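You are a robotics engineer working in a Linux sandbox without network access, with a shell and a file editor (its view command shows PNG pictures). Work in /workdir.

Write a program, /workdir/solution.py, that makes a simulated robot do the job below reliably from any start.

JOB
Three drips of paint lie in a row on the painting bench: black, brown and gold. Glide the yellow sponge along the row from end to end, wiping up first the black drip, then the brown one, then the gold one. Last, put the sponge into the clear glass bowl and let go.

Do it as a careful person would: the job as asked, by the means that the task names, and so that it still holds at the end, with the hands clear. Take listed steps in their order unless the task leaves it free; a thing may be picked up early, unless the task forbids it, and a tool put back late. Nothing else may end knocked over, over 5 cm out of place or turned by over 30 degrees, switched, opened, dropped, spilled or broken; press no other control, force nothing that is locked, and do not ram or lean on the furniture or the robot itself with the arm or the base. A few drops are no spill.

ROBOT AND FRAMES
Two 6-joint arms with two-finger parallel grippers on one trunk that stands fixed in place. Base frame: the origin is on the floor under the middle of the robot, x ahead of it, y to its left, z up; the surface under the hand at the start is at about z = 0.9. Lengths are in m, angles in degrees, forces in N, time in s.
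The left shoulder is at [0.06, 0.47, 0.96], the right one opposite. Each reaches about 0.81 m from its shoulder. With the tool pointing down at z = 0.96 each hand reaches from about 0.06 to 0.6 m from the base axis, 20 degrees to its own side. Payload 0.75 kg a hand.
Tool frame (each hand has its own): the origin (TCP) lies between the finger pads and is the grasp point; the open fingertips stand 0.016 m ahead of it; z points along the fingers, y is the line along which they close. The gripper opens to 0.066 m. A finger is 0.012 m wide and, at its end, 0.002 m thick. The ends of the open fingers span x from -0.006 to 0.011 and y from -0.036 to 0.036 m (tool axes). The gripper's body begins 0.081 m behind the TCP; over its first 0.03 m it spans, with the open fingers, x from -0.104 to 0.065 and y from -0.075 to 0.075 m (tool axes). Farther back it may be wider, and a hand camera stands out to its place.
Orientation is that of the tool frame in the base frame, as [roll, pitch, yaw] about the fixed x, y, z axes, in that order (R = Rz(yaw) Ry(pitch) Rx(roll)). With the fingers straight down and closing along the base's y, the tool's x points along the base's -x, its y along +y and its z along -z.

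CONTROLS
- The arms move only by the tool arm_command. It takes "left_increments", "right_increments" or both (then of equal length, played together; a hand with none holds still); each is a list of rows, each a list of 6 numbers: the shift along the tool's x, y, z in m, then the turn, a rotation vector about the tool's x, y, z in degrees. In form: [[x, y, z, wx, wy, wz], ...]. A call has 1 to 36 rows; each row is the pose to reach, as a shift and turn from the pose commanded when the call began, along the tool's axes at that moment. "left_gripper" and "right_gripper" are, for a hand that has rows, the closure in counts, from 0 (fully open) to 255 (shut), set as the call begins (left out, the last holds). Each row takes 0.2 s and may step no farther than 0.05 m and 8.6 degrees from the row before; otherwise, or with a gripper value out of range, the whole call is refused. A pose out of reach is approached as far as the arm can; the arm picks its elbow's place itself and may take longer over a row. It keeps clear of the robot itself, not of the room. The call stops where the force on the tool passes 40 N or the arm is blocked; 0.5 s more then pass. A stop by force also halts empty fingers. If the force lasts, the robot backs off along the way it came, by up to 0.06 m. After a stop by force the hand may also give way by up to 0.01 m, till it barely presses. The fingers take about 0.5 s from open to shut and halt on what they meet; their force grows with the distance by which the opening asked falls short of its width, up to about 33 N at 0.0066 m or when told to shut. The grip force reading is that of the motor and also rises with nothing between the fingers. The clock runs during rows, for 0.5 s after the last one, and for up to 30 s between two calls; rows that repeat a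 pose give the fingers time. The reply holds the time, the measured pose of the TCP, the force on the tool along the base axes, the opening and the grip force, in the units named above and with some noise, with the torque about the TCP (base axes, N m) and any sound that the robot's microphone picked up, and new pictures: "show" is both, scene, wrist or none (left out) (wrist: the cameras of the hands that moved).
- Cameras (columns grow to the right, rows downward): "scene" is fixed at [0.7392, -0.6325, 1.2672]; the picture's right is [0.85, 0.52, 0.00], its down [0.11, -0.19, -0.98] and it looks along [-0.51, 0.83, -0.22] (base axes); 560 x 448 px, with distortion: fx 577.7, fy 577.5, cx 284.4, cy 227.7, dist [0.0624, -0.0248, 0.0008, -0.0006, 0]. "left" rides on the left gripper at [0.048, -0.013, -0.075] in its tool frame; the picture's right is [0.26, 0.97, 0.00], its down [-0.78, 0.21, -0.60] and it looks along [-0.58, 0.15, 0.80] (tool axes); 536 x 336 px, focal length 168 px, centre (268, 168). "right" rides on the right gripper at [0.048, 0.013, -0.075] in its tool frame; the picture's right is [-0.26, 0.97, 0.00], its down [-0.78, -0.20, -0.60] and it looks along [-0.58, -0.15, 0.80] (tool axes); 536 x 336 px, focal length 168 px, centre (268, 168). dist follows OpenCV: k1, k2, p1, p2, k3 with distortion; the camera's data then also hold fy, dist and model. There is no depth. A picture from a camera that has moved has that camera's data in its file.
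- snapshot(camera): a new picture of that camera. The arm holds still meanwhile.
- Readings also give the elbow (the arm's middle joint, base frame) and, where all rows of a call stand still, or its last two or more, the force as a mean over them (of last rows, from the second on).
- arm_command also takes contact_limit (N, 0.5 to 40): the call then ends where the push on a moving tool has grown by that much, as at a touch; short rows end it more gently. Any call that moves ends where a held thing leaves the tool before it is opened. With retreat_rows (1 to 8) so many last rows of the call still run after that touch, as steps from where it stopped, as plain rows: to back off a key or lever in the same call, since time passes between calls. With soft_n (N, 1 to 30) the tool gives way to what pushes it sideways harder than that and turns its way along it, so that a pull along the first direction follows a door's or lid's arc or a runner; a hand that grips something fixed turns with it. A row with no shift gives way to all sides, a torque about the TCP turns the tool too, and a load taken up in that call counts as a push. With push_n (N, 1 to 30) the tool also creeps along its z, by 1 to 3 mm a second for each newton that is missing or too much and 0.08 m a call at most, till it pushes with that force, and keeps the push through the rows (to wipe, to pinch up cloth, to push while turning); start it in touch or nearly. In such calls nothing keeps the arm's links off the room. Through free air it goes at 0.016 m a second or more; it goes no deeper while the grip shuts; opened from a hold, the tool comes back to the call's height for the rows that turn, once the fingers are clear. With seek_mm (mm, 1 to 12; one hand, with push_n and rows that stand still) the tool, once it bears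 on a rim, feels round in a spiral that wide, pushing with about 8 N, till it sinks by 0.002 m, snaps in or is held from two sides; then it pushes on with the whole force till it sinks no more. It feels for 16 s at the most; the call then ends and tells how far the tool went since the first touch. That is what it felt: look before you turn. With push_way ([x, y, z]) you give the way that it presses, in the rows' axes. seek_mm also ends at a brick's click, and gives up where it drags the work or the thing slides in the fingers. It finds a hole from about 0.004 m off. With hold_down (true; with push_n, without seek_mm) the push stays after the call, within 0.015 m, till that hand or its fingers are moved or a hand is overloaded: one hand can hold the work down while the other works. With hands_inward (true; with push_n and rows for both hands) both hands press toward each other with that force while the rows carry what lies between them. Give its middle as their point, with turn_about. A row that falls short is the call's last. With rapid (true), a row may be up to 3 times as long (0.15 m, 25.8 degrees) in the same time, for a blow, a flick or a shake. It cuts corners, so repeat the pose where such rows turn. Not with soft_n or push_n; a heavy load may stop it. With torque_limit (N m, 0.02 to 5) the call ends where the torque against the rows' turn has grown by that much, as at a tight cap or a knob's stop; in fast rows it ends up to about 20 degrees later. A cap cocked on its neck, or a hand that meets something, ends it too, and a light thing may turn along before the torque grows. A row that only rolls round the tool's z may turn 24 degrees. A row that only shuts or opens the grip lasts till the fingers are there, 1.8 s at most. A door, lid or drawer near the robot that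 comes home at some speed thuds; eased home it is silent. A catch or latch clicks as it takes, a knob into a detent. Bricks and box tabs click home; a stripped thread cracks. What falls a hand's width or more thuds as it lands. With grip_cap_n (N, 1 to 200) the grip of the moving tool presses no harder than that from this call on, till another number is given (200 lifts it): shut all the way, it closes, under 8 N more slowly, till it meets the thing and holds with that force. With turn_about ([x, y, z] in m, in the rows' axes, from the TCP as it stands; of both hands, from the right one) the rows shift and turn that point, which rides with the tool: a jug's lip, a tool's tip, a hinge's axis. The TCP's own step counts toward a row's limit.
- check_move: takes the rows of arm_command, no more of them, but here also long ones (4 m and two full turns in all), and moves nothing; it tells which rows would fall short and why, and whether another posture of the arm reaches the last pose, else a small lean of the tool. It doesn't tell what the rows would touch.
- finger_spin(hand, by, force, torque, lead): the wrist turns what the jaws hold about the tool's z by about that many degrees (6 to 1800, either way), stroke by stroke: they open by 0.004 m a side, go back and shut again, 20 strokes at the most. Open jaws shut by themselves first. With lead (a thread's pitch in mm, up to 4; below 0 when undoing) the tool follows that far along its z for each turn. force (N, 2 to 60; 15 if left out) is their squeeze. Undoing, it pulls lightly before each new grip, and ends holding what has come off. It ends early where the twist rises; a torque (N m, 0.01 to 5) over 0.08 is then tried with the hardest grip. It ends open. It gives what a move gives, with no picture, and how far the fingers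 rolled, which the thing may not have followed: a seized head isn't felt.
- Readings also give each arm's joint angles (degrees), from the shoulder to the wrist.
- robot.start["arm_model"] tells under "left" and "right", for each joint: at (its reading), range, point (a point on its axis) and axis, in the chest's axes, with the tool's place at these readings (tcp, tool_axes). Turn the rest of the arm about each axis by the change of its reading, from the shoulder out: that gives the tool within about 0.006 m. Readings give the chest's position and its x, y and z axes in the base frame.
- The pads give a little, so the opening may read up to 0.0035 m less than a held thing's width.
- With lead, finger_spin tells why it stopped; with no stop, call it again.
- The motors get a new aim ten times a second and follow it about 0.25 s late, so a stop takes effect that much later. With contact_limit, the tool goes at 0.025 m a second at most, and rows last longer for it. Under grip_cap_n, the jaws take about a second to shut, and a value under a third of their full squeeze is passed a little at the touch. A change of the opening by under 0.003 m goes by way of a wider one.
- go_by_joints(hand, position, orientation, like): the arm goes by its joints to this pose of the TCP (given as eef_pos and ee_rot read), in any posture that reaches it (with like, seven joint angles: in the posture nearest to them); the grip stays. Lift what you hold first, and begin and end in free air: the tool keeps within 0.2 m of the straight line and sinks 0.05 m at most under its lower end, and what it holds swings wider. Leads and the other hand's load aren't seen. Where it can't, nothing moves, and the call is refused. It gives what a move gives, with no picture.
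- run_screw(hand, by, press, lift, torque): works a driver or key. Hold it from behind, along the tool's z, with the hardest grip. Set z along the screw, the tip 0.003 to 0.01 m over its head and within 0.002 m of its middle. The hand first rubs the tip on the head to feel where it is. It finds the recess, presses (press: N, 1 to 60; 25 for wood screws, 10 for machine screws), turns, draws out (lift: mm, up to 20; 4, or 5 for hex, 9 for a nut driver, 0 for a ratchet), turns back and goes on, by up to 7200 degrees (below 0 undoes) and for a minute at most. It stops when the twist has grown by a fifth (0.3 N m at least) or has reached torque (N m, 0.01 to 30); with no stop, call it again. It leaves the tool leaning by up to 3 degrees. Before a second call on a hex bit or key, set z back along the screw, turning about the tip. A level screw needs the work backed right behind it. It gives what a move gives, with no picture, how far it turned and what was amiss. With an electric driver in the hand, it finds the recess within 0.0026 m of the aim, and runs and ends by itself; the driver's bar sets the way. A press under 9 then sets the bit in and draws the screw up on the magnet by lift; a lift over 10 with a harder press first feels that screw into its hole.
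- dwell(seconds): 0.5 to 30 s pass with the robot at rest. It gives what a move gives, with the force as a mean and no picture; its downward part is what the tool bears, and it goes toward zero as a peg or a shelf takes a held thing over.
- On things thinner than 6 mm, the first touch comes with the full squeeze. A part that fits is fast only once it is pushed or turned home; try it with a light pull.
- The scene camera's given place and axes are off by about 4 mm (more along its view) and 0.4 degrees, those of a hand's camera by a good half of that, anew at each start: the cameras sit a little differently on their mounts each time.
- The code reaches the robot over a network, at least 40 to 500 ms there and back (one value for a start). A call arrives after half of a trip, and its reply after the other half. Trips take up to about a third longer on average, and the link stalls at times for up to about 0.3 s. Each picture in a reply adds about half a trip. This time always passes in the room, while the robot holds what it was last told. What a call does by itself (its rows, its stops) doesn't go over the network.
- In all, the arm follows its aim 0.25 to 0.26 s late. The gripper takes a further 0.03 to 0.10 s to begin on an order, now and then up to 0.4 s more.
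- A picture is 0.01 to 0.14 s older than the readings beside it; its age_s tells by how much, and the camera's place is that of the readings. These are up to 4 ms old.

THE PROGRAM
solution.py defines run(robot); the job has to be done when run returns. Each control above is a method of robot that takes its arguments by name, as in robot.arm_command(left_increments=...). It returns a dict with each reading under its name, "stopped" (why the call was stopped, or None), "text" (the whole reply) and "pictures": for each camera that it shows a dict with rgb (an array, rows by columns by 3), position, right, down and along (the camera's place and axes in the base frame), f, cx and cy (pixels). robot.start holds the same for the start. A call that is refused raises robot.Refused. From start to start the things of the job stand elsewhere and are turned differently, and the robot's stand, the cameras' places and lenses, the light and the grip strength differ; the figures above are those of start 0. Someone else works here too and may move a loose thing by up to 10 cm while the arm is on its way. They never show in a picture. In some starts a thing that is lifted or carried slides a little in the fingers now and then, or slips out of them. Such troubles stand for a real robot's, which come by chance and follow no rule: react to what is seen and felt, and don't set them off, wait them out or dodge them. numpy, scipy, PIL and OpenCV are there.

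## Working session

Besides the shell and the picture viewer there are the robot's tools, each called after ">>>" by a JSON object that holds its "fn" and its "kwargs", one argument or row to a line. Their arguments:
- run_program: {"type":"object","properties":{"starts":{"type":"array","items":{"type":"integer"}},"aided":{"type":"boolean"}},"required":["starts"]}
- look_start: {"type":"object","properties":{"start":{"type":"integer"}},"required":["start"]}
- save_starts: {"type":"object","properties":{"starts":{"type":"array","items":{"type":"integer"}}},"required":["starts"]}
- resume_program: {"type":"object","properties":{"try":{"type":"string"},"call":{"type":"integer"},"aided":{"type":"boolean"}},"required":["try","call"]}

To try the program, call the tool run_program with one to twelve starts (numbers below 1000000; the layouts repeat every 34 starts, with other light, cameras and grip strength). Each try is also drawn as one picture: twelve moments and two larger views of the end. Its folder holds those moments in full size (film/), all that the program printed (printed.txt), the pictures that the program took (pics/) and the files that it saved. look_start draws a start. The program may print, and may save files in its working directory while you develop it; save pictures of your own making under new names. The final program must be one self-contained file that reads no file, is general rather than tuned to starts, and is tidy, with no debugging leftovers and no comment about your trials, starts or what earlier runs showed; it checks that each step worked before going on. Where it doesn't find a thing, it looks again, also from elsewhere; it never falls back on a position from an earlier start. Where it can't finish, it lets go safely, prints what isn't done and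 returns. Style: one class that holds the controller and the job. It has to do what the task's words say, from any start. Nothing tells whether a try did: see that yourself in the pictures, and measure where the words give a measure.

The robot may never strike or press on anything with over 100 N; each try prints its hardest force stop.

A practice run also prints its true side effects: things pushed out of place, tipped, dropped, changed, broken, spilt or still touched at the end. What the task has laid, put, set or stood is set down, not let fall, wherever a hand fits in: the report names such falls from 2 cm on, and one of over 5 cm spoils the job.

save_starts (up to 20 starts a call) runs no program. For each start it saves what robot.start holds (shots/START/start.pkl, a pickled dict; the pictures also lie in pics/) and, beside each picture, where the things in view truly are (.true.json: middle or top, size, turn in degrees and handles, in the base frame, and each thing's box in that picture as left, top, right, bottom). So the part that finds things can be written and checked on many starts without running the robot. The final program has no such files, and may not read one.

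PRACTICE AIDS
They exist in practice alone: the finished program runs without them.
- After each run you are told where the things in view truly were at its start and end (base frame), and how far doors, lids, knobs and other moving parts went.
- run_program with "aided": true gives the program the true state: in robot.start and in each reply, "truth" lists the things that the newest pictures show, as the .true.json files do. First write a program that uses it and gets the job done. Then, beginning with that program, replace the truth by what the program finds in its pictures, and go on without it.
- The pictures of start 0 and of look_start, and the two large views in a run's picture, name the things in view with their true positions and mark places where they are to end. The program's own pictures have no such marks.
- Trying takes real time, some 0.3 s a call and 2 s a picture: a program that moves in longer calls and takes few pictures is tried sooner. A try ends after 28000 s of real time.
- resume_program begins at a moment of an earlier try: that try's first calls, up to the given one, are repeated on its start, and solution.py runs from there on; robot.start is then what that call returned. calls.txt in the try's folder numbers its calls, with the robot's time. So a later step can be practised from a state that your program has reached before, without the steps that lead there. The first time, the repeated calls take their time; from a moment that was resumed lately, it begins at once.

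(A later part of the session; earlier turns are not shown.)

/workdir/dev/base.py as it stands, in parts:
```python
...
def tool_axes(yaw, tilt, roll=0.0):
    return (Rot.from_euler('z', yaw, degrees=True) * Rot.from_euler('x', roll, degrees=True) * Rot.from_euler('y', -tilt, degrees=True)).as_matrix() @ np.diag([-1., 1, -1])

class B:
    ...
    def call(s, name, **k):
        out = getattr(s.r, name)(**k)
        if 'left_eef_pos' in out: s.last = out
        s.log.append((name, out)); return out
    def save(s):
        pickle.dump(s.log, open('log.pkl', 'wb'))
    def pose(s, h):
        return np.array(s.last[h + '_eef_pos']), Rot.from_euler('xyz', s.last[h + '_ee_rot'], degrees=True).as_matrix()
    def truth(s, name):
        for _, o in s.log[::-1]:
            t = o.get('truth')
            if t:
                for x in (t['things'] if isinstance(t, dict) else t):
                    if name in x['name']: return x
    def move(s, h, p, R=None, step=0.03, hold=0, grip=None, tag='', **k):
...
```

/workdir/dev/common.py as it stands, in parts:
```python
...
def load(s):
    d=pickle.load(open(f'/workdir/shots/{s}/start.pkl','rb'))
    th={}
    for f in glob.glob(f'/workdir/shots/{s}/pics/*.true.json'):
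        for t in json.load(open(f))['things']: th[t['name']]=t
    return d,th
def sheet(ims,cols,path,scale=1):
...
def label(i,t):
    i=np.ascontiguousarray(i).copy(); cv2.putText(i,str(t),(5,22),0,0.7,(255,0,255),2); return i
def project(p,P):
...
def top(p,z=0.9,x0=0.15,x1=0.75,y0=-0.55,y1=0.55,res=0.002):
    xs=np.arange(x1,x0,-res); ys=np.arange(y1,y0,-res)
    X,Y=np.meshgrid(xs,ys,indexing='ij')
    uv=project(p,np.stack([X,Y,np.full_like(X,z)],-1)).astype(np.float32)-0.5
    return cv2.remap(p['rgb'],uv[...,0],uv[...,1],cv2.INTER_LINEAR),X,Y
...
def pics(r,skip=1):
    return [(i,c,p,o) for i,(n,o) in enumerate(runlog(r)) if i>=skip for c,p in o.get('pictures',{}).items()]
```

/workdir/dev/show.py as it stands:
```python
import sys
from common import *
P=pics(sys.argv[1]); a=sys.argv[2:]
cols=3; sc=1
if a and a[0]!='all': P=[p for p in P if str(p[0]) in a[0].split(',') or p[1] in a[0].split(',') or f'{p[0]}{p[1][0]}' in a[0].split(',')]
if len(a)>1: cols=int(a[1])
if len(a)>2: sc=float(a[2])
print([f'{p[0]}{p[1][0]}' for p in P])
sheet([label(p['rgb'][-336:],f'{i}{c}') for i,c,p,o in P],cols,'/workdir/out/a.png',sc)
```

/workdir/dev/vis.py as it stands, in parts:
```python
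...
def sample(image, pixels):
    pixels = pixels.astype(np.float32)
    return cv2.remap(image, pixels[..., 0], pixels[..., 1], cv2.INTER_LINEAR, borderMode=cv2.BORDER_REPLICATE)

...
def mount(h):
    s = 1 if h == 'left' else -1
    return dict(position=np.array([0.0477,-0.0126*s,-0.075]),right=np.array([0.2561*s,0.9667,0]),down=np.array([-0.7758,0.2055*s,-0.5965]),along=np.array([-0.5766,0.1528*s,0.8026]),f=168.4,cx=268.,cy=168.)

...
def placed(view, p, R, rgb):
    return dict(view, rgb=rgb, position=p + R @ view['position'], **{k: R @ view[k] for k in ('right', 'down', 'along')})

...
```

```bash
cd /workdir/dev; python3 show.py 5 16,18s,20,21
```

```text
['16s', '16l', '18s', '20s', '20l', '21s', '21l']
```

View /workdir/out/a.png

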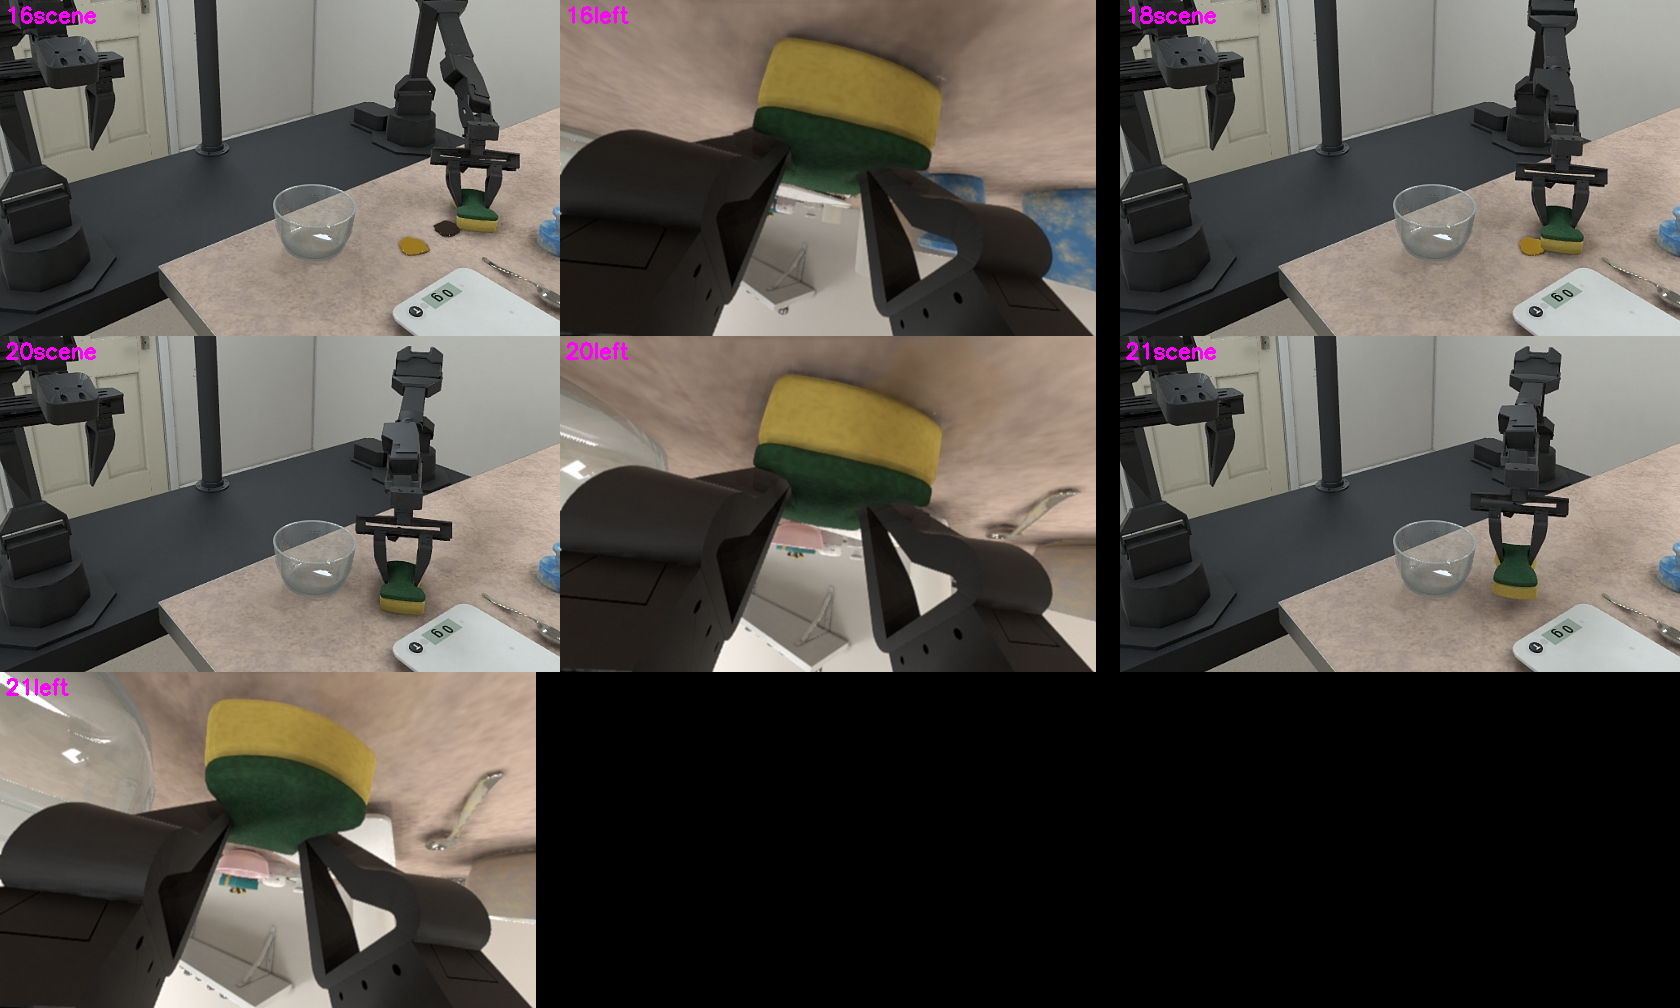

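```bash
cd /workdir/dev; python3 -c "
from common import *
P={f'{i}{c[0]}':p for i,c,p,o in pics(5)}
z=lambda a,k:cv2.resize(a,None,fx=k,fy=k,interpolation=cv2.INTER_CUBIC)
ims=[z(load(22)[0]['pictures']['scene']['rgb'][290:400,370:520],3),z(P['20s']['rgb'][290:400,370:520],3),z(P['21s']['rgb'][290:400,370:520],3)]
for s in (29,0,12,13,21,24):
    d,th=load(s);p=d['pictures']['scene'];c=np.array(th['glass test bowl']['centre']);u,v=project(p,c).astype(int); v=min(v,448-55)
    im=z(p['rgb'][v-55:v+55,u-75:u+75],3).copy()
    a=np.linspace(0,6.283,25)
    for r,zz in ((0.064,0.979),(0.04,0.9)):
        for q in project(p,np.stack([c[0]+r*np.cos(a),c[1]+r*np.sin(a),0*a+zz],1)): cv2.circle(im,tuple(int(t) for t in (q-[u-75,v-55])*3),1,(255,0,0),-1)
    ims.append(im)
sheet(ims,3,'../out/a.png')
"
```

```text
(no output)
```

View /workdir/out/a.png

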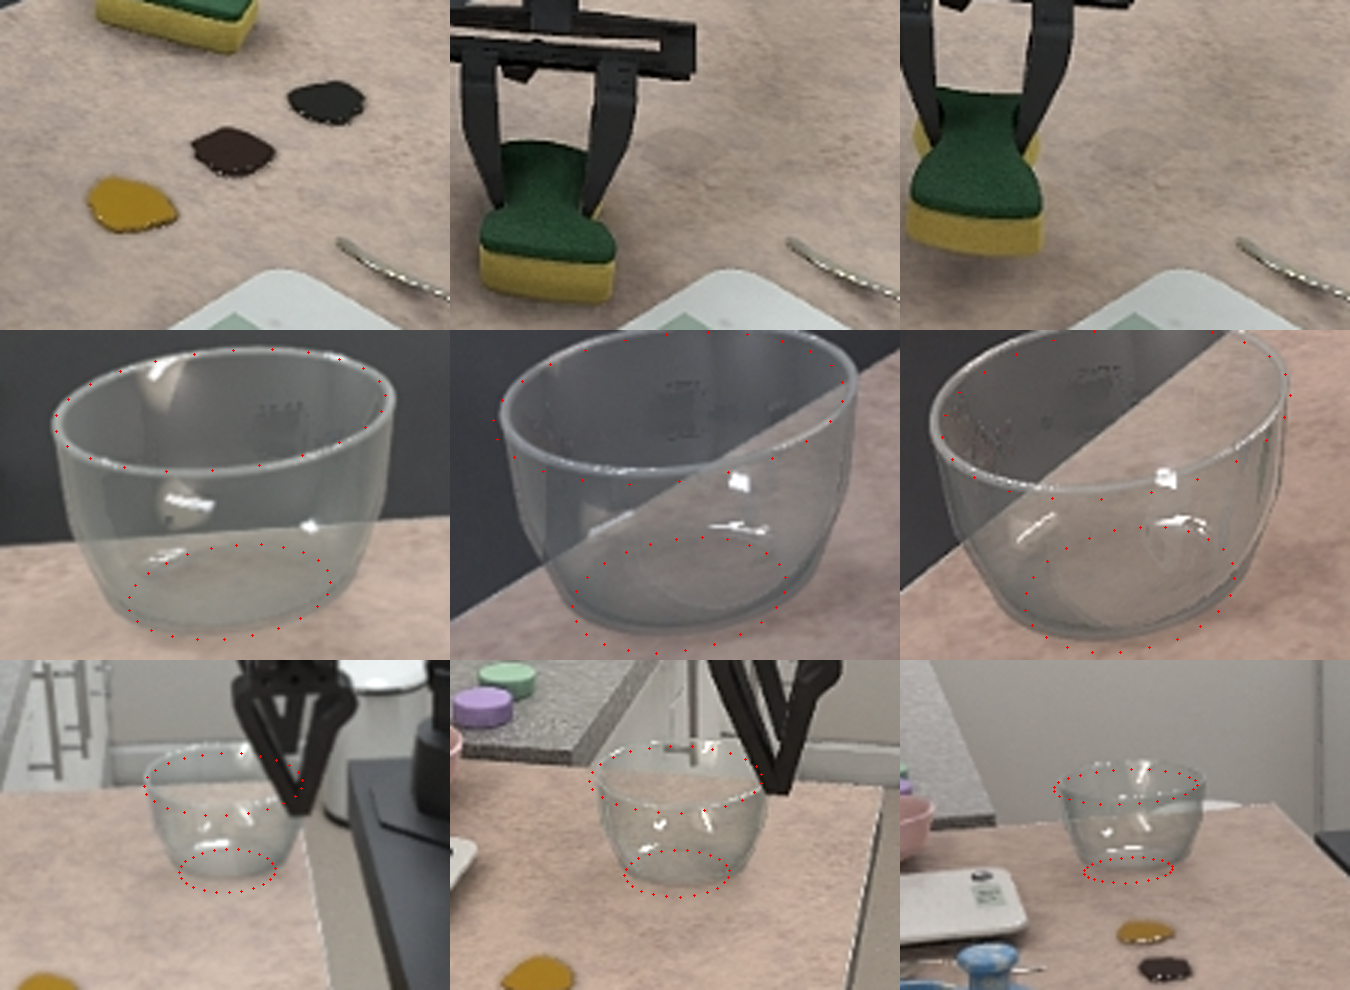

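```bash
cd /workdir/dev; sed -n 24,31p ../runs/005*/calls.txt; cat > e4.py <<'E'
def alpha(v, pts):
    out = []
    a = np.linspace(0, 6.283, 40)
    for x, y in pts:
        ring = lambda rs: np.median(sample(v['rgb'].astype(np.float32), project(v, np.array([np.stack([x + r * np.cos(a), y + r * np.sin(a), 0 * a + 0.9], 1) for r in rs]))).reshape(-1, 3), 0)
        out.append(np.round(ring([0.006, 0.01, 0.014]) / ring([0.027, 0.03]), 2).tolist())
    return [[round(t, 2) for t in o] for o in out]
def run(robot):
    b = B(robot); h='left'
    D = [(0.452, 0.185), (0.451, 0.093), (0.451, 0.004)]
    try:
        R = tool_axes(-50, 38)
        way = list(R.T @ [0, 0, -1.])
        o = b.call('arm_command', left_increments=[[0] * 6] * 4, push_n=PUSH, push_way=way); print(o['time_s'], o['left_eef_pos'], o['left_contact_force'], o['stopped'])
        d = R.T @ [0, -0.32, 0]
        o = b.call('arm_command', left_increments=[list(d * (k + 1) / N) + [0, 0, 0] for k in range(N)], push_n=PUSH, push_way=way); print(o['time_s'], o['left_eef_pos'], o['left_ee_rot'], o['left_contact_force'], o['stopped'])
        print([l for l in o['text'].split('\n') if not l.startswith(('left_', 'right_', 'chest'))])
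        b.move(h, b.pose(h)[0] + [0, 0, 0.16], step=0.045)
        print(alpha(b.call('snapshot', camera='scene')['pictures']['scene'], D))
    finally:
        b.save()
E
(echo "PUSH=2;N=10"; cat base.py vis.py e4.py) > ../solution.py
```

```text
24 23.8 s arm_command
25 26.7 s arm_command
26 27.9 s arm_command
27 28.9 s arm_command
28 29.9 s arm_command
29 31.1 s arm_command
30 32.3 s arm_command
31 33.5 s arm_command
```

>>> {"fn": "resume_program", "kwargs": {
  "try": "005_start22",
  "call": 28
}}

```text
start 22: the program ran to its end; ended at 35 s after 4 calls; force stops 0; side effects: sponge is still touched; picture: runs/006_start22/film.png
truly, at the start (base frame, m): sponge middle [0.329, 0.201, 0.916]; glass test bowl middle [0.353, -0.124, 0.94], turned -84.0 degrees; blue mould plunger middle [0.59, 0.205, 0.932], turned -90.0 degrees; shower steamer middle [0.63, -0.5, 0.921], turned -90.0 degrees; shower steamer middle [0.63, -0.425, 0.921], turned -90.0 degrees; teaspoon middle [0.605, 0.065, 0.907], turned -6.0 degrees; blue mould sleeve middle [0.65, 0.31, 0.937], turned -90.0 degrees
truly, at the end (base frame, m): sponge middle [0.455, -0.064, 1.044]; glass test bowl middle [0.352, -0.129, 0.94], turned -85.0 degrees; kitchen scale tare button middle [0.564, -0.125, 0.919], slid to -0.0 (shut 0.0, open 0.002); kitchen scale middle [0.65, -0.07, 0.909], turned -90.0 degrees; teaspoon middle [0.605, 0.065, 0.907], turned -6.0 degrees; blue mould plunger middle [0.59, 0.205, 0.932], turned -90.0 degrees; shower steamer middle [0.63, -0.5, 0.921], turned -90.0 degrees; shower steamer middle [0.63, -0.425, 0.921], turned -90.0 degrees; blue mould sleeve middle [0.65, 0.31, 0.937], turned -90.0 degrees
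truly, parts that move: kitchen scale tare button slides from 0 (shut) to 2 (open) mm: -0 at the start, -0 to -0 on the way, -0 at the end
31.3 [0.4442, 0.2601, 0.9386] [1.3, 1.8, 6.8] None
33.9 [0.4531, -0.0528, 0.929] [179.3, 39.1, 130.3] [-9.3, 20.0, 7.0] None
['time_s: 33.9', "left joints allow a turn about the tool's z of: [180.0, -160.0]"]
3  t 35.2 p [ 0.45   -0.061   1.0694] err [ -3.1  -8.2 -19.6] [ 1.2  1.4 -0.2] F [-13.1, 21.1, -8.7] w 0.0359 7.5 
[[0.91, 0.91, 0.91], [0.94, 0.94, 0.94], [0.92, 0.91, 0.89]]
```

```bash
cd /workdir/dev; (echo "PUSH=2;N=36"; cat base.py vis.py e4.py) > ../solution.py
```

```text
(no output)
```

>>> {"fn": "resume_program", "kwargs": {
  "try": "005_start22",
  "call": 28
}}

```text
start 22: the program ran to its end; ended at 41 s after 4 calls; force stops 0; side effects: sponge is still touched; picture: runs/007_start22/film.png
truly, at the start (base frame, m): sponge middle [0.329, 0.201, 0.916]; glass test bowl middle [0.353, -0.124, 0.94], turned -84.0 degrees; blue mould plunger middle [0.59, 0.205, 0.932], turned -90.0 degrees; shower steamer middle [0.63, -0.5, 0.921], turned -90.0 degrees; shower steamer middle [0.63, -0.425, 0.921], turned -90.0 degrees; teaspoon middle [0.605, 0.065, 0.907], turned -6.0 degrees; blue mould sleeve middle [0.65, 0.31, 0.937], turned -90.0 degrees
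truly, at the end (base frame, m): sponge middle [0.455, -0.064, 1.045]; glass test bowl middle [0.352, -0.129, 0.94], turned -85.0 degrees; kitchen scale tare button middle [0.564, -0.125, 0.919], slid to -0.0 (shut 0.0, open 0.002); kitchen scale middle [0.65, -0.07, 0.909], turned -90.0 degrees; teaspoon middle [0.605, 0.065, 0.907], turned -6.0 degrees; blue mould plunger middle [0.59, 0.205, 0.932], turned -90.0 degrees; shower steamer middle [0.63, -0.5, 0.921], turned -90.0 degrees; shower steamer middle [0.63, -0.425, 0.921], turned -90.0 degrees; blue mould sleeve middle [0.65, 0.31, 0.937], turned -90.0 degrees
truly, parts that move: kitchen scale tare button slides from 0 (shut) to 2 (open) mm: -0 at the start, -0 to -0 on the way, -0 at the end
31.3 [0.4442, 0.2601, 0.9386] [1.3, 1.8, 6.8] None
39.0 [0.4536, -0.0533, 0.929] [179.2, 39.1, 130.3] [-9.9, 21.9, 6.9] None
['time_s: 39.0', "left joints allow a turn about the tool's z of: [180.0, -160.0]"]
3  t 40.4 p [ 0.45   -0.0607  1.0688] err [ -3.6  -7.4 -20.2] [ 1.2  1.5 -0.2] F [-13.4, 21.5, -8.9] w 0.0359 7.5 
[[0.94, 0.93, 0.93], [0.96, 0.96, 0.96], [0.92, 0.91, 0.9]]
```

```bash
cd /workdir/dev; (echo "PUSH=8;N=36"; cat base.py vis.py e4.py) > ../solution.py
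```

```text
(no output)
```

>>> {"fn": "resume_program", "kwargs": {
  "try": "005_start22",
  "call": 28
}}

```text
start 22: the program ran to its end; ended at 41 s after 4 calls; force stops 0; side effects: sponge is still touched; picture: runs/008_start22/film.png
truly, at the start (base frame, m): sponge middle [0.329, 0.201, 0.916]; glass test bowl middle [0.353, -0.124, 0.94], turned -84.0 degrees; blue mould plunger middle [0.59, 0.205, 0.932], turned -90.0 degrees; shower steamer middle [0.63, -0.5, 0.921], turned -90.0 degrees; shower steamer middle [0.63, -0.425, 0.921], turned -90.0 degrees; teaspoon middle [0.605, 0.065, 0.907], turned -6.0 degrees; blue mould sleeve middle [0.65, 0.31, 0.937], turned -90.0 degrees
truly, at the end (base frame, m): sponge middle [0.457, -0.066, 1.036]; glass test bowl middle [0.352, -0.129, 0.94], turned -84.0 degrees; kitchen scale tare button middle [0.564, -0.125, 0.919], slid to -0.0 (shut 0.0, open 0.002); kitchen scale middle [0.65, -0.07, 0.909], turned -90.0 degrees; teaspoon middle [0.605, 0.065, 0.907], turned -6.0 degrees; blue mould plunger middle [0.59, 0.205, 0.932], turned -90.0 degrees; shower steamer middle [0.63, -0.5, 0.921], turned -90.0 degrees; shower steamer middle [0.63, -0.425, 0.921], turned -90.0 degrees; blue mould sleeve middle [0.65, 0.31, 0.937], turned -90.0 degrees
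truly, parts that move: kitchen scale tare button slides from 0 (shut) to 2 (open) mm: -0 at the start, -0 to -0 on the way, -0 at the end
31.3 [0.4451, 0.2597, 0.9334] [2.0, 2.1, 9.7] None
39.0 [0.4588, -0.0522, 0.9268] [178.8, 40.2, 130.2] [-9.4, 20.7, 12.1] None
['time_s: 39.0', "left joints allow a turn about the tool's z of: [180.0, -160.0]"]
3  t 40.5 p [ 0.4517 -0.0624  1.057 ] err [ -7.1 -10.2 -29.8] [ 1.8  2.5 -0.5] F [-16.1, 23.1, -10.4] w 0.0361 7.3 
[[0.94, 0.94, 0.94], [0.95, 0.96, 0.96], [0.93, 0.92, 0.9]]
```

```bash
cd /workdir/dev; python3 -c "
from common import *
ims=[]
for p in [load(22)[0]['pictures']['scene']]+[[q for q in pics(r) if q[1]=='scene'][-1][2] for r in (5,6,7,8)]:
    im=top(p,0.9,0.40,0.50,-0.05,0.24,0.0006)[0].astype(float); m=np.median(im,(0,1))
    ims.append(np.hstack([im,np.clip((im-m)*3+140,0,255)]).astype(np.uint8))
sheet(ims,1,'../out/a.png')
"
```

```text
(no output)
```

View /workdir/out/a.png

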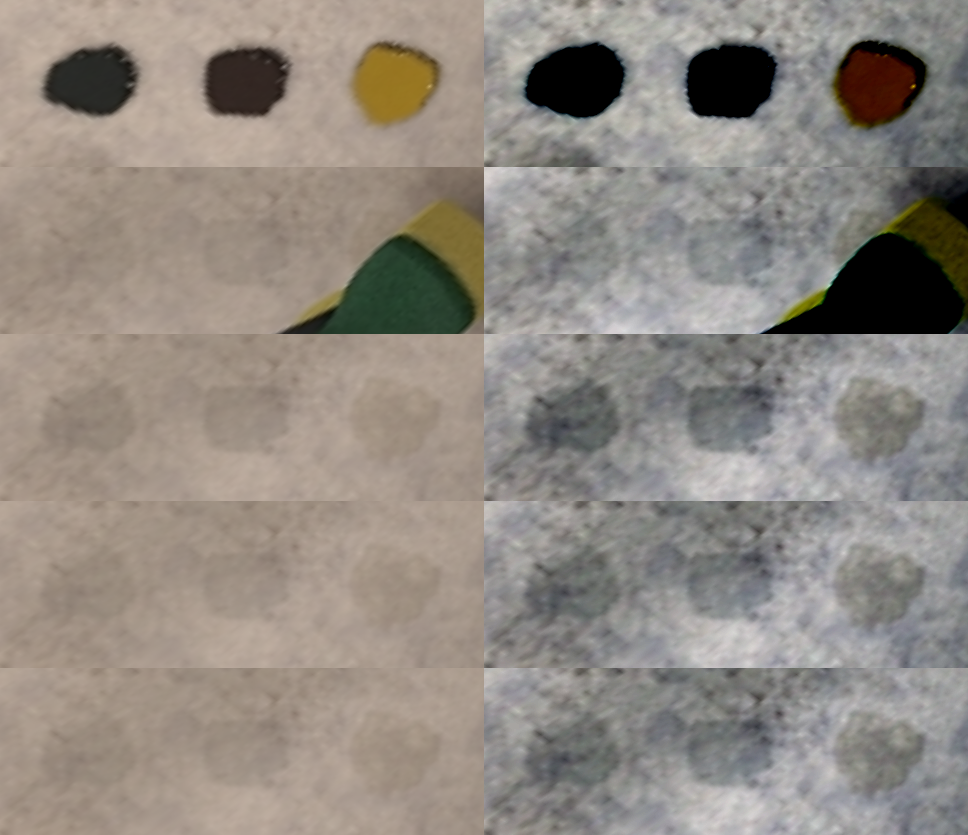

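```bash
cd /workdir/dev; cat > e5.py <<'E'
def run(robot):
    b = B(robot); h='left'
    D = [(0.452, 0.185), (0.451, 0.093), (0.451, 0.004)]
    try:
        for s in (3, 5, 8, 12):
            o = b.call('dwell', seconds=s)
            print(o['time_s'], alpha(b.call('snapshot', camera='scene')['pictures']['scene'], D))
    finally:
        b.save()
E
(cat base.py vis.py e4.py e5.py) > ../solution.py
```

```text
(no output)
```

>>> {"fn": "resume_program", "kwargs": {
  "try": "006_start22",
  "call": 31
}}

```text
start 22: the program ran to its end; ended at 66 s after 8 calls; force stops 0; side effects: sponge is still touched; picture: runs/009_start22/film.png
truly, at the start (base frame, m): sponge middle [0.329, 0.201, 0.916]; glass test bowl middle [0.353, -0.124, 0.94], turned -84.0 degrees; blue mould plunger middle [0.59, 0.205, 0.932], turned -90.0 degrees; shower steamer middle [0.63, -0.5, 0.921], turned -90.0 degrees; shower steamer middle [0.63, -0.425, 0.921], turned -90.0 degrees; teaspoon middle [0.605, 0.065, 0.907], turned -6.0 degrees; blue mould sleeve middle [0.65, 0.31, 0.937], turned -90.0 degrees
truly, at the end (base frame, m): sponge middle [0.455, -0.066, 1.046]; glass test bowl middle [0.352, -0.129, 0.94], turned -85.0 degrees; kitchen scale tare button middle [0.564, -0.125, 0.919], slid to -0.0 (shut 0.0, open 0.002); kitchen scale middle [0.65, -0.07, 0.909], turned -90.0 degrees; teaspoon middle [0.605, 0.065, 0.907], turned -6.0 degrees; blue mould plunger middle [0.59, 0.205, 0.932], turned -90.0 degrees; shower steamer middle [0.63, -0.5, 0.921], turned -90.0 degrees; shower steamer middle [0.63, -0.425, 0.921], turned -90.0 degrees; blue mould sleeve middle [0.65, 0.31, 0.937], turned -90.0 degrees
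truly, parts that move: kitchen scale tare button slides from 0 (shut) to 2 (open) mm: -0 at the start, -0 to -0 on the way, -0 at the end
38.8 [[0.93, 0.93, 0.92], [0.96, 0.96, 0.96], [0.92, 0.92, 0.9]]
44.5 [[0.95, 0.95, 0.95], [0.98, 0.99, 0.99], [0.94, 0.94, 0.93]]
53.3 [[0.98, 0.98, 0.97], [1.01, 1.01, 1.01], [0.96, 0.96, 0.96]]
66.0 [[1.0, 0.99, 0.99], [1.02, 1.02, 1.03], [0.97, 0.97, 0.98]]
```

```bash
cd /workdir/dev; python3 -c "
from common import *
ims=[]
for p in [q[2] for q in pics(9) if q[1]=='scene']:
    im=top(p,0.9,0.40,0.50,-0.05,0.24,0.0008)[0].astype(float); m=np.median(im,(0,1))
    ims.append(np.hstack([im,np.clip((im-m)*3+140,0,255)]).astype(np.uint8))
sheet(ims,1,'../out/a.png')
"
```

```text
(no output)
```

View /workdir/out/a.png

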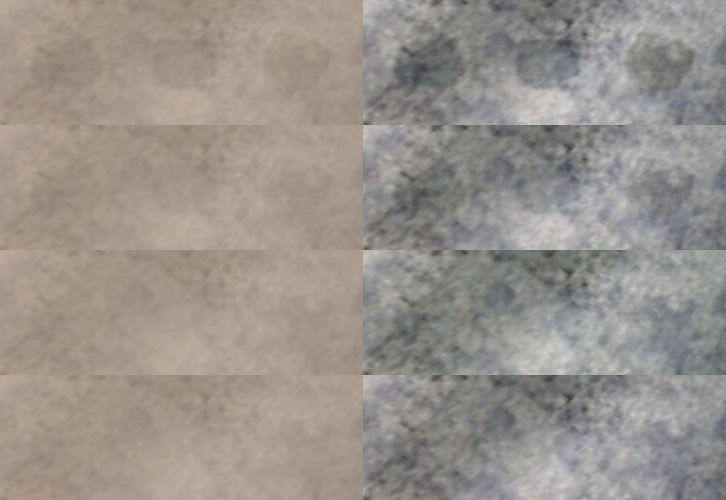

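```bash
cd /workdir/dev; cat > e6.py <<'E'
def run(robot):
    b = B(robot); h='left'
    try:
        R = tool_axes(-50, 38)
        way = list(R.T @ [0, 0, -1.])
        def glide(d, n):
            d = R.T @ np.array(d)
            o = b.call('arm_command', left_increments=[list(d * (k + 1) / n) + [0, 0, 0] for k in range(n)], push_n=6, push_way=way); print(o['time_s'], o['left_eef_pos'], o['left_contact_force'], b.truth('sponge')['centre'])
        b.call('snapshot', camera='scene')
        if MODE == 0:
            glide([0.012, 0, 0], 10)
            glide([0.007, -0.085, 0], 6); glide([0.01, -0.092, 0], 6); glide([0.01, -0.09, 0], 6); glide([0.0, -0.05, 0], 4)
        else:
            for y, d in ((0.19, 0), (0.105, 0.016), (0.03, 0.035)):
                b.move(h, b.pose(h)[0] + [0, 0, 0.06])
                b.move(h, [0.449, y, 0.96], R); b.move(h, [0.449, y, 0.94], R)
                glide([0, 0, 0], 10)
                if d: glide([0, -d, 0], 3)
        b.move(h, b.pose(h)[0] + [0, 0, 0.16], step=0.045)
        b.call('snapshot', camera='scene')
    finally:
        b.save()
E
(echo MODE=0; cat base.py vis.py e6.py) > ../solution.py
```

```text
(no output)
```

>>> {"fn": "resume_program", "kwargs": {
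  "try": "005_start22",
  "call": 28,
  "aided": true
}}

```text
start 22: the program ran to its end; ended at 41 s after 8 calls; force stops 0; side effects: sponge is still touched; picture: runs/010_start22/film.png
truly, at the start (base frame, m): sponge middle [0.329, 0.201, 0.916]; glass test bowl middle [0.353, -0.124, 0.94], turned -84.0 degrees; blue mould plunger middle [0.59, 0.205, 0.932], turned -90.0 degrees; shower steamer middle [0.63, -0.5, 0.921], turned -90.0 degrees; shower steamer middle [0.63, -0.425, 0.921], turned -90.0 degrees; teaspoon middle [0.605, 0.065, 0.907], turned -6.0 degrees; blue mould sleeve middle [0.65, 0.31, 0.937], turned -90.0 degrees
truly, at the end (base frame, m): sponge middle [0.49, -0.057, 1.0]; glass test bowl middle [0.353, -0.124, 0.94], turned -84.0 degrees; kitchen scale tare button middle [0.564, -0.125, 0.919], slid to -0.0 (shut 0.0, open 0.002); kitchen scale middle [0.65, -0.07, 0.909], turned -90.0 degrees; teaspoon middle [0.605, 0.065, 0.907], turned -6.0 degrees; blue mould plunger middle [0.59, 0.205, 0.932], turned -90.0 degrees; blue mould sleeve middle [0.65, 0.31, 0.937], turned -90.0 degrees; shower steamer middle [0.63, -0.5, 0.921], turned -90.0 degrees; shower steamer middle [0.63, -0.425, 0.921], turned -90.0 degrees; white mould plunger middle [0.87, -0.225, 0.932], turned -90.0 degrees; baking soda jar middle [0.91, 0.03, 0.945], turned -82.0 degrees
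truly, parts that move: kitchen scale tare button slides from 0 (shut) to 2 (open) mm: -0 at the start, -0 to -0 on the way, -0 at the end
32.6 [0.4519, 0.2582, 0.928] [-14.5, 5.4, 9.4] [0.451, 0.252, 0.916]
34.4 [0.4669, 0.1824, 0.9271] [-8.3, 12.5, 10.7] [0.468, 0.179, 0.915]
36.2 [0.4807, 0.0906, 0.9273] [-9.8, 14.4, 9.3] [0.482, 0.088, 0.915]
38.0 [0.4937, 0.0022, 0.9272] [-12.2, 20.5, 10.3] [0.497, 0.003, 0.915]
39.4 [0.4941, -0.0496, 0.9256] [-12.2, 22.9, 8.3] [0.497, -0.048, 0.915]
7  t 40.8 p [ 0.4881 -0.0565  1.0342] err [ -6.   -6.9 -51.4] [ 1.4  1.8 -0.5] F [-11.3, 13.4, -4.5] w 0.0361 7.3
```

```bash
cd /workdir/dev; (echo MODE=1; cat base.py vis.py e6.py) > ../solution.py
```

```text
(no output)
```

>>> {"fn": "resume_program", "kwargs": {
  "try": "005_start22",
  "call": 28,
  "aided": true
}}

```text
start 22: the program ran to its end; ended at 51 s after 17 calls; force stops 0; side effects: sponge is still touched; picture: runs/011_start22/film.png
truly, at the start (base frame, m): sponge middle [0.329, 0.201, 0.916]; glass test bowl middle [0.353, -0.124, 0.94], turned -84.0 degrees; blue mould plunger middle [0.59, 0.205, 0.932], turned -90.0 degrees; shower steamer middle [0.63, -0.5, 0.921], turned -90.0 degrees; shower steamer middle [0.63, -0.425, 0.921], turned -90.0 degrees; teaspoon middle [0.605, 0.065, 0.907], turned -6.0 degrees; blue mould sleeve middle [0.65, 0.31, 0.937], turned -90.0 degrees
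truly, at the end (base frame, m): sponge middle [0.46, -0.014, 1.043]; glass test bowl middle [0.353, -0.124, 0.94], turned -84.0 degrees; kitchen scale tare button middle [0.564, -0.125, 0.919], slid to -0.0 (shut 0.0, open 0.002); teaspoon middle [0.605, 0.065, 0.907], turned -6.0 degrees; kitchen scale middle [0.65, -0.07, 0.909], turned -90.0 degrees; blue mould plunger middle [0.59, 0.205, 0.932], turned -90.0 degrees; blue mould sleeve middle [0.65, 0.31, 0.937], turned -90.0 degrees; shower steamer middle [0.63, -0.5, 0.921], turned -90.0 degrees; shower steamer middle [0.63, -0.425, 0.921], turned -90.0 degrees
truly, parts that move: kitchen scale tare button slides from 0 (shut) to 2 (open) mm: -0 at the start, -0 to -0 on the way, -0 at the end
2  t 31.0 p [0.4422 0.2618 0.9798] err [ -2.1   1.4 -20.9] [0.9 2.2 0.2] F [0.8, 1.4, -9.6] w 0.0359 7.3 
3  t 32.2 p [0.4463 0.1929 0.9753] err [-2.7  2.9 15.3] [-0.3 -1.  -0.3] F [-11.4, 8.8, -1.0] w 0.0359 7.1 
4  t 33.4 p [0.4544 0.1867 0.9449] err [ 5.4 -3.3  4.9] [-0.4 -0.9  0.1] F [-2.6, 2.3, 2.7] w 0.0359 7.4 
36.0 [0.4558, 0.1858, 0.9331] [0.1, 0.6, 9.8] [0.457, 0.18, 0.916]
6  t 37.2 p [0.4543 0.1882 0.9656] err [ -1.5   2.4 -27.5] [1.6 2.5 0.1] F [0.5, 1.5, -10.1] w 0.0361 7.1 
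7  t 38.4 p [0.4471 0.1073 0.9773] err [-1.9  2.3 17.3] [-0.5 -1.5 -0.2] F [-11.2, 10.3, -1.3] w 0.0361 7.6 
8  t 39.3 p [0.4528 0.0994 0.9467] err [ 3.8 -5.6  6.7] [-0.6 -0.6 -0.2] F [2.3, -2.2, 5.1] w 0.0361 7.5 
41.9 [0.4544, 0.0988, 0.9336] [0.8, 0.2, 9.6] [0.456, 0.094, 0.916]
43.1 [0.4576, 0.0893, 0.9301] [-11.5, 14.1, 6.3] [0.459, 0.086, 0.916]
11  t 44.1 p [0.453  0.087  0.9559] err [ -4.6  -2.3 -34.2] [ 2.2  2.5 -0.3] F [0.1, 0.2, -9.5] w 0.0361 7.4 
12  t 45.1 p [0.4495 0.0307 0.9843] err [ 0.5  0.7 24.3] [-1.4 -1.6  0.1] F [-11.3, 14.1, -3.9] w 0.0361 7.2 
13  t 46.1 p [0.4509 0.0253 0.9453] err [ 1.9 -4.7  5.3] [-0.4 -0.3 -0.4] F [1.8, -1.8, 5.1] w 0.0361 8.0 
48.7 [0.4519, 0.0241, 0.934] [0.5, -1.5, 9.5] [0.455, 0.02, 0.916]
49.8 [0.4565, -0.0039, 0.9305] [-10.8, 17.7, 4.8] [0.46, -0.007, 0.916]
16  t 51.2 p [ 0.4553 -0.0099  1.0634] err [ -1.2  -6.  -27.1] [ 1.8  1.9 -0.1] F [-6.8, 7.1, -8.6] w 0.0362 7.2
```

```bash
cd /workdir/dev; python3 -c "
from common import *
ims=[]
for p in [pics(r)[-1][2] for r in (10,11)]:
    im=top(p,0.9,0.40,0.50,-0.05,0.24,0.0006)[0].astype(float); m=np.median(im,(0,1))
    ims.append(np.hstack([im,np.clip((im-m)*3+140,0,255)]).astype(np.uint8))
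sheet(ims,1,'../out/a.png')
"
```

```text
(no output)
```

View /workdir/out/a.png

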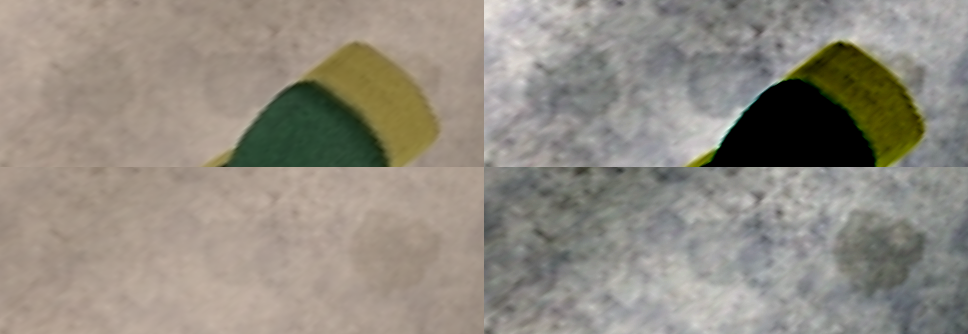

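```bash
cd /workdir/dev; cat > t5.py <<'E'
from common import *
from vis import *
from base import tool_axes
g=np.median([load(s)[0]['pictures']['left']['rgb'].mean(2) for s in range(20)],0); free=cv2.erode((g>100).astype(np.uint8),np.ones((15,15)))
X,Y=np.meshgrid(np.arange(.25,.62,.01),np.arange(-.17,.47,.01),indexing='ij'); P=np.stack([X,Y,0*X+.9],-1)
out=[]
for x in (.15,.2,.25,.3):
 for y in (.2,.3,.4):
  for z in (1.1,1.16,1.22):
   for yaw in (-45,-30,-15,0):
    for tilt in (20,30,40,50):
     v=placed(mount('left'),np.array([x,y,z]),tool_axes(yaw,tilt),None); ok=True
     for dz in (0,.08):
      uv=project(v,P+[0,0,dz]).astype(np.float32); ok=ok&(cv2.remap(free,uv[...,0],uv[...,1],0)>0)
     out.append((round(ok.mean(),2),x,y,z,yaw,tilt))
out.sort(reverse=True)
for x in (.15,.2,.25): print([o for o in out if o[1]==x][:5])
E
python3 t5.py | sed 's/np.float64//g'
```

```text
[((0.66), 0.15, 0.3, 1.22, -45, 20), ((0.65), 0.15, 0.4, 1.22, -45, 20), ((0.65), 0.15, 0.4, 1.16, -45, 20), ((0.65), 0.15, 0.4, 1.1, -15, 50), ((0.65), 0.15, 0.4, 1.1, -45, 20)]
[((0.6), 0.2, 0.3, 1.22, 0, 20), ((0.6), 0.2, 0.3, 1.22, -45, 20), ((0.59), 0.2, 0.4, 1.22, -15, 30), ((0.59), 0.2, 0.4, 1.1, -15, 50), ((0.59), 0.2, 0.3, 1.16, -45, 20)]
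[((0.54), 0.25, 0.4, 1.1, -30, 50), ((0.54), 0.25, 0.3, 1.22, 0, 20), ((0.53), 0.25, 0.4, 1.22, -15, 30), ((0.53), 0.25, 0.4, 1.22, -15, 20), ((0.53), 0.25, 0.4, 1.22, -30, 30)]
```

>>> {"fn": "save_starts", "kwargs": {
  "starts": [40,41,42,43,44,45,46,47,48,49,50,51,52,53,54,55,56,57,58,59]
}}

```text
shots/40: start.pkl, pics/000_scene.true.json, pics/000_right.true.json, pics/000_left.true.json
shots/41: start.pkl, pics/000_scene.true.json, pics/000_right.true.json, pics/000_left.true.json
shots/42: start.pkl, pics/000_scene.true.json, pics/000_right.true.json, pics/000_left.true.json
shots/43: start.pkl, pics/000_scene.true.json, pics/000_right.true.json, pics/000_left.true.json
shots/44: start.pkl, pics/000_scene.true.json, pics/000_right.true.json, pics/000_left.true.json
shots/45: start.pkl, pics/000_scene.true.json, pics/000_right.true.json, pics/000_left.true.json
shots/46: start.pkl, pics/000_scene.true.json, pics/000_right.true.json, pics/000_left.true.json
shots/47: start.pkl, pics/000_scene.true.json, pics/000_right.true.json, pics/000_left.true.json
shots/48: start.pkl, pics/000_scene.true.json, pics/000_right.true.json, pics/000_left.true.json
shots/49: start.pkl, pics/000_scene.true.json, pics/000_right.true.json, pics/000_left.true.json
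shots/50: start.pkl, pics/000_scene.true.json, pics/000_right.true.json, pics/000_left.true.json
shots/51: start.pkl, pics/000_scene.true.json, pics/000_right.true.json, pics/000_left.true.json
shots/52: start.pkl, pics/000_scene.true.json, pics/000_right.true.json, pics/000_left.true.json
shots/53: start.pkl, pics/000_scene.true.json, pics/000_right.true.json, pics/000_left.true.json
shots/54: start.pkl, pics/000_scene.true.json, pics/000_right.true.json, pics/000_left.true.json
shots/55: start.pkl, pics/000_scene.true.json, pics/000_right.true.json, pics/000_left.true.json
shots/56: start.pkl, pics/000_scene.true.json, pics/000_right.true.json, pics/000_left.true.json
shots/57: start.pkl, pics/000_scene.true.json, pics/000_right.true.json, pics/000_left.true.json
shots/58: start.pkl, pics/000_scene.true.json, pics/000_right.true.json, pics/000_left.true.json
shots/59: start.pkl, pics/000_scene.true.json, pics/000_right.true.json, pics/000_left.true.json
```

>>> {"fn": "save_starts", "kwargs": {
  "starts": [60,61,62,63,64,65,66,67,68,69,70,71,72,73,74,75,76,77,78,79]
}}

```text
shots/60: start.pkl, pics/000_scene.true.json, pics/000_right.true.json, pics/000_left.true.json
shots/61: start.pkl, pics/000_scene.true.json, pics/000_right.true.json, pics/000_left.true.json
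shots/62: start.pkl, pics/000_scene.true.json, pics/000_right.true.json, pics/000_left.true.json
shots/63: start.pkl, pics/000_scene.true.json, pics/000_right.true.json, pics/000_left.true.json
shots/64: start.pkl, pics/000_scene.true.json, pics/000_right.true.json, pics/000_left.true.json
shots/65: start.pkl, pics/000_scene.true.json, pics/000_right.true.json, pics/000_left.true.json
shots/66: start.pkl, pics/000_scene.true.json, pics/000_right.true.json, pics/000_left.true.json
shots/67: start.pkl, pics/000_scene.true.json, pics/000_right.true.json, pics/000_left.true.json
shots/68: start.pkl, pics/000_scene.true.json, pics/000_right.true.json, pics/000_left.true.json
shots/69: start.pkl, pics/000_scene.true.json, pics/000_right.true.json, pics/000_left.true.json
shots/70: start.pkl, pics/000_scene.true.json, pics/000_right.true.json, pics/000_left.true.json
shots/71: start.pkl, pics/000_scene.true.json, pics/000_right.true.json, pics/000_left.true.json
shots/72: start.pkl, pics/000_scene.true.json, pics/000_right.true.json, pics/000_left.true.json
shots/73: start.pkl, pics/000_scene.true.json, pics/000_right.true.json, pics/000_left.true.json
shots/74: start.pkl, pics/000_scene.true.json, pics/000_right.true.json, pics/000_left.true.json
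shots/75: start.pkl, pics/000_scene.true.json, pics/000_right.true.json, pics/000_left.true.json
shots/76: start.pkl, pics/000_scene.true.json, pics/000_right.true.json, pics/000_left.true.json
shots/77: start.pkl, pics/000_scene.true.json, pics/000_right.true.json, pics/000_left.true.json
shots/78: start.pkl, pics/000_scene.true.json, pics/000_right.true.json, pics/000_left.true.json
shots/79: start.pkl, pics/000_scene.true.json, pics/000_right.true.json, pics/000_left.true.json
```

```bash
cd /workdir/dev; python3 -c "
from common import *
ims=[]
for s in range(60):
    d,th=load(s);p=d['pictures']['right'];c=np.array(th['glass test bowl']['centre'])
    ims.append(label(top(p,0.979,c[0]-.11,c[0]+.11,c[1]-.11,c[1]+.11,0.0012)[0],s))
sheet(ims[:32],8,'../out/a.png')
"
```

```text
(no output)
```

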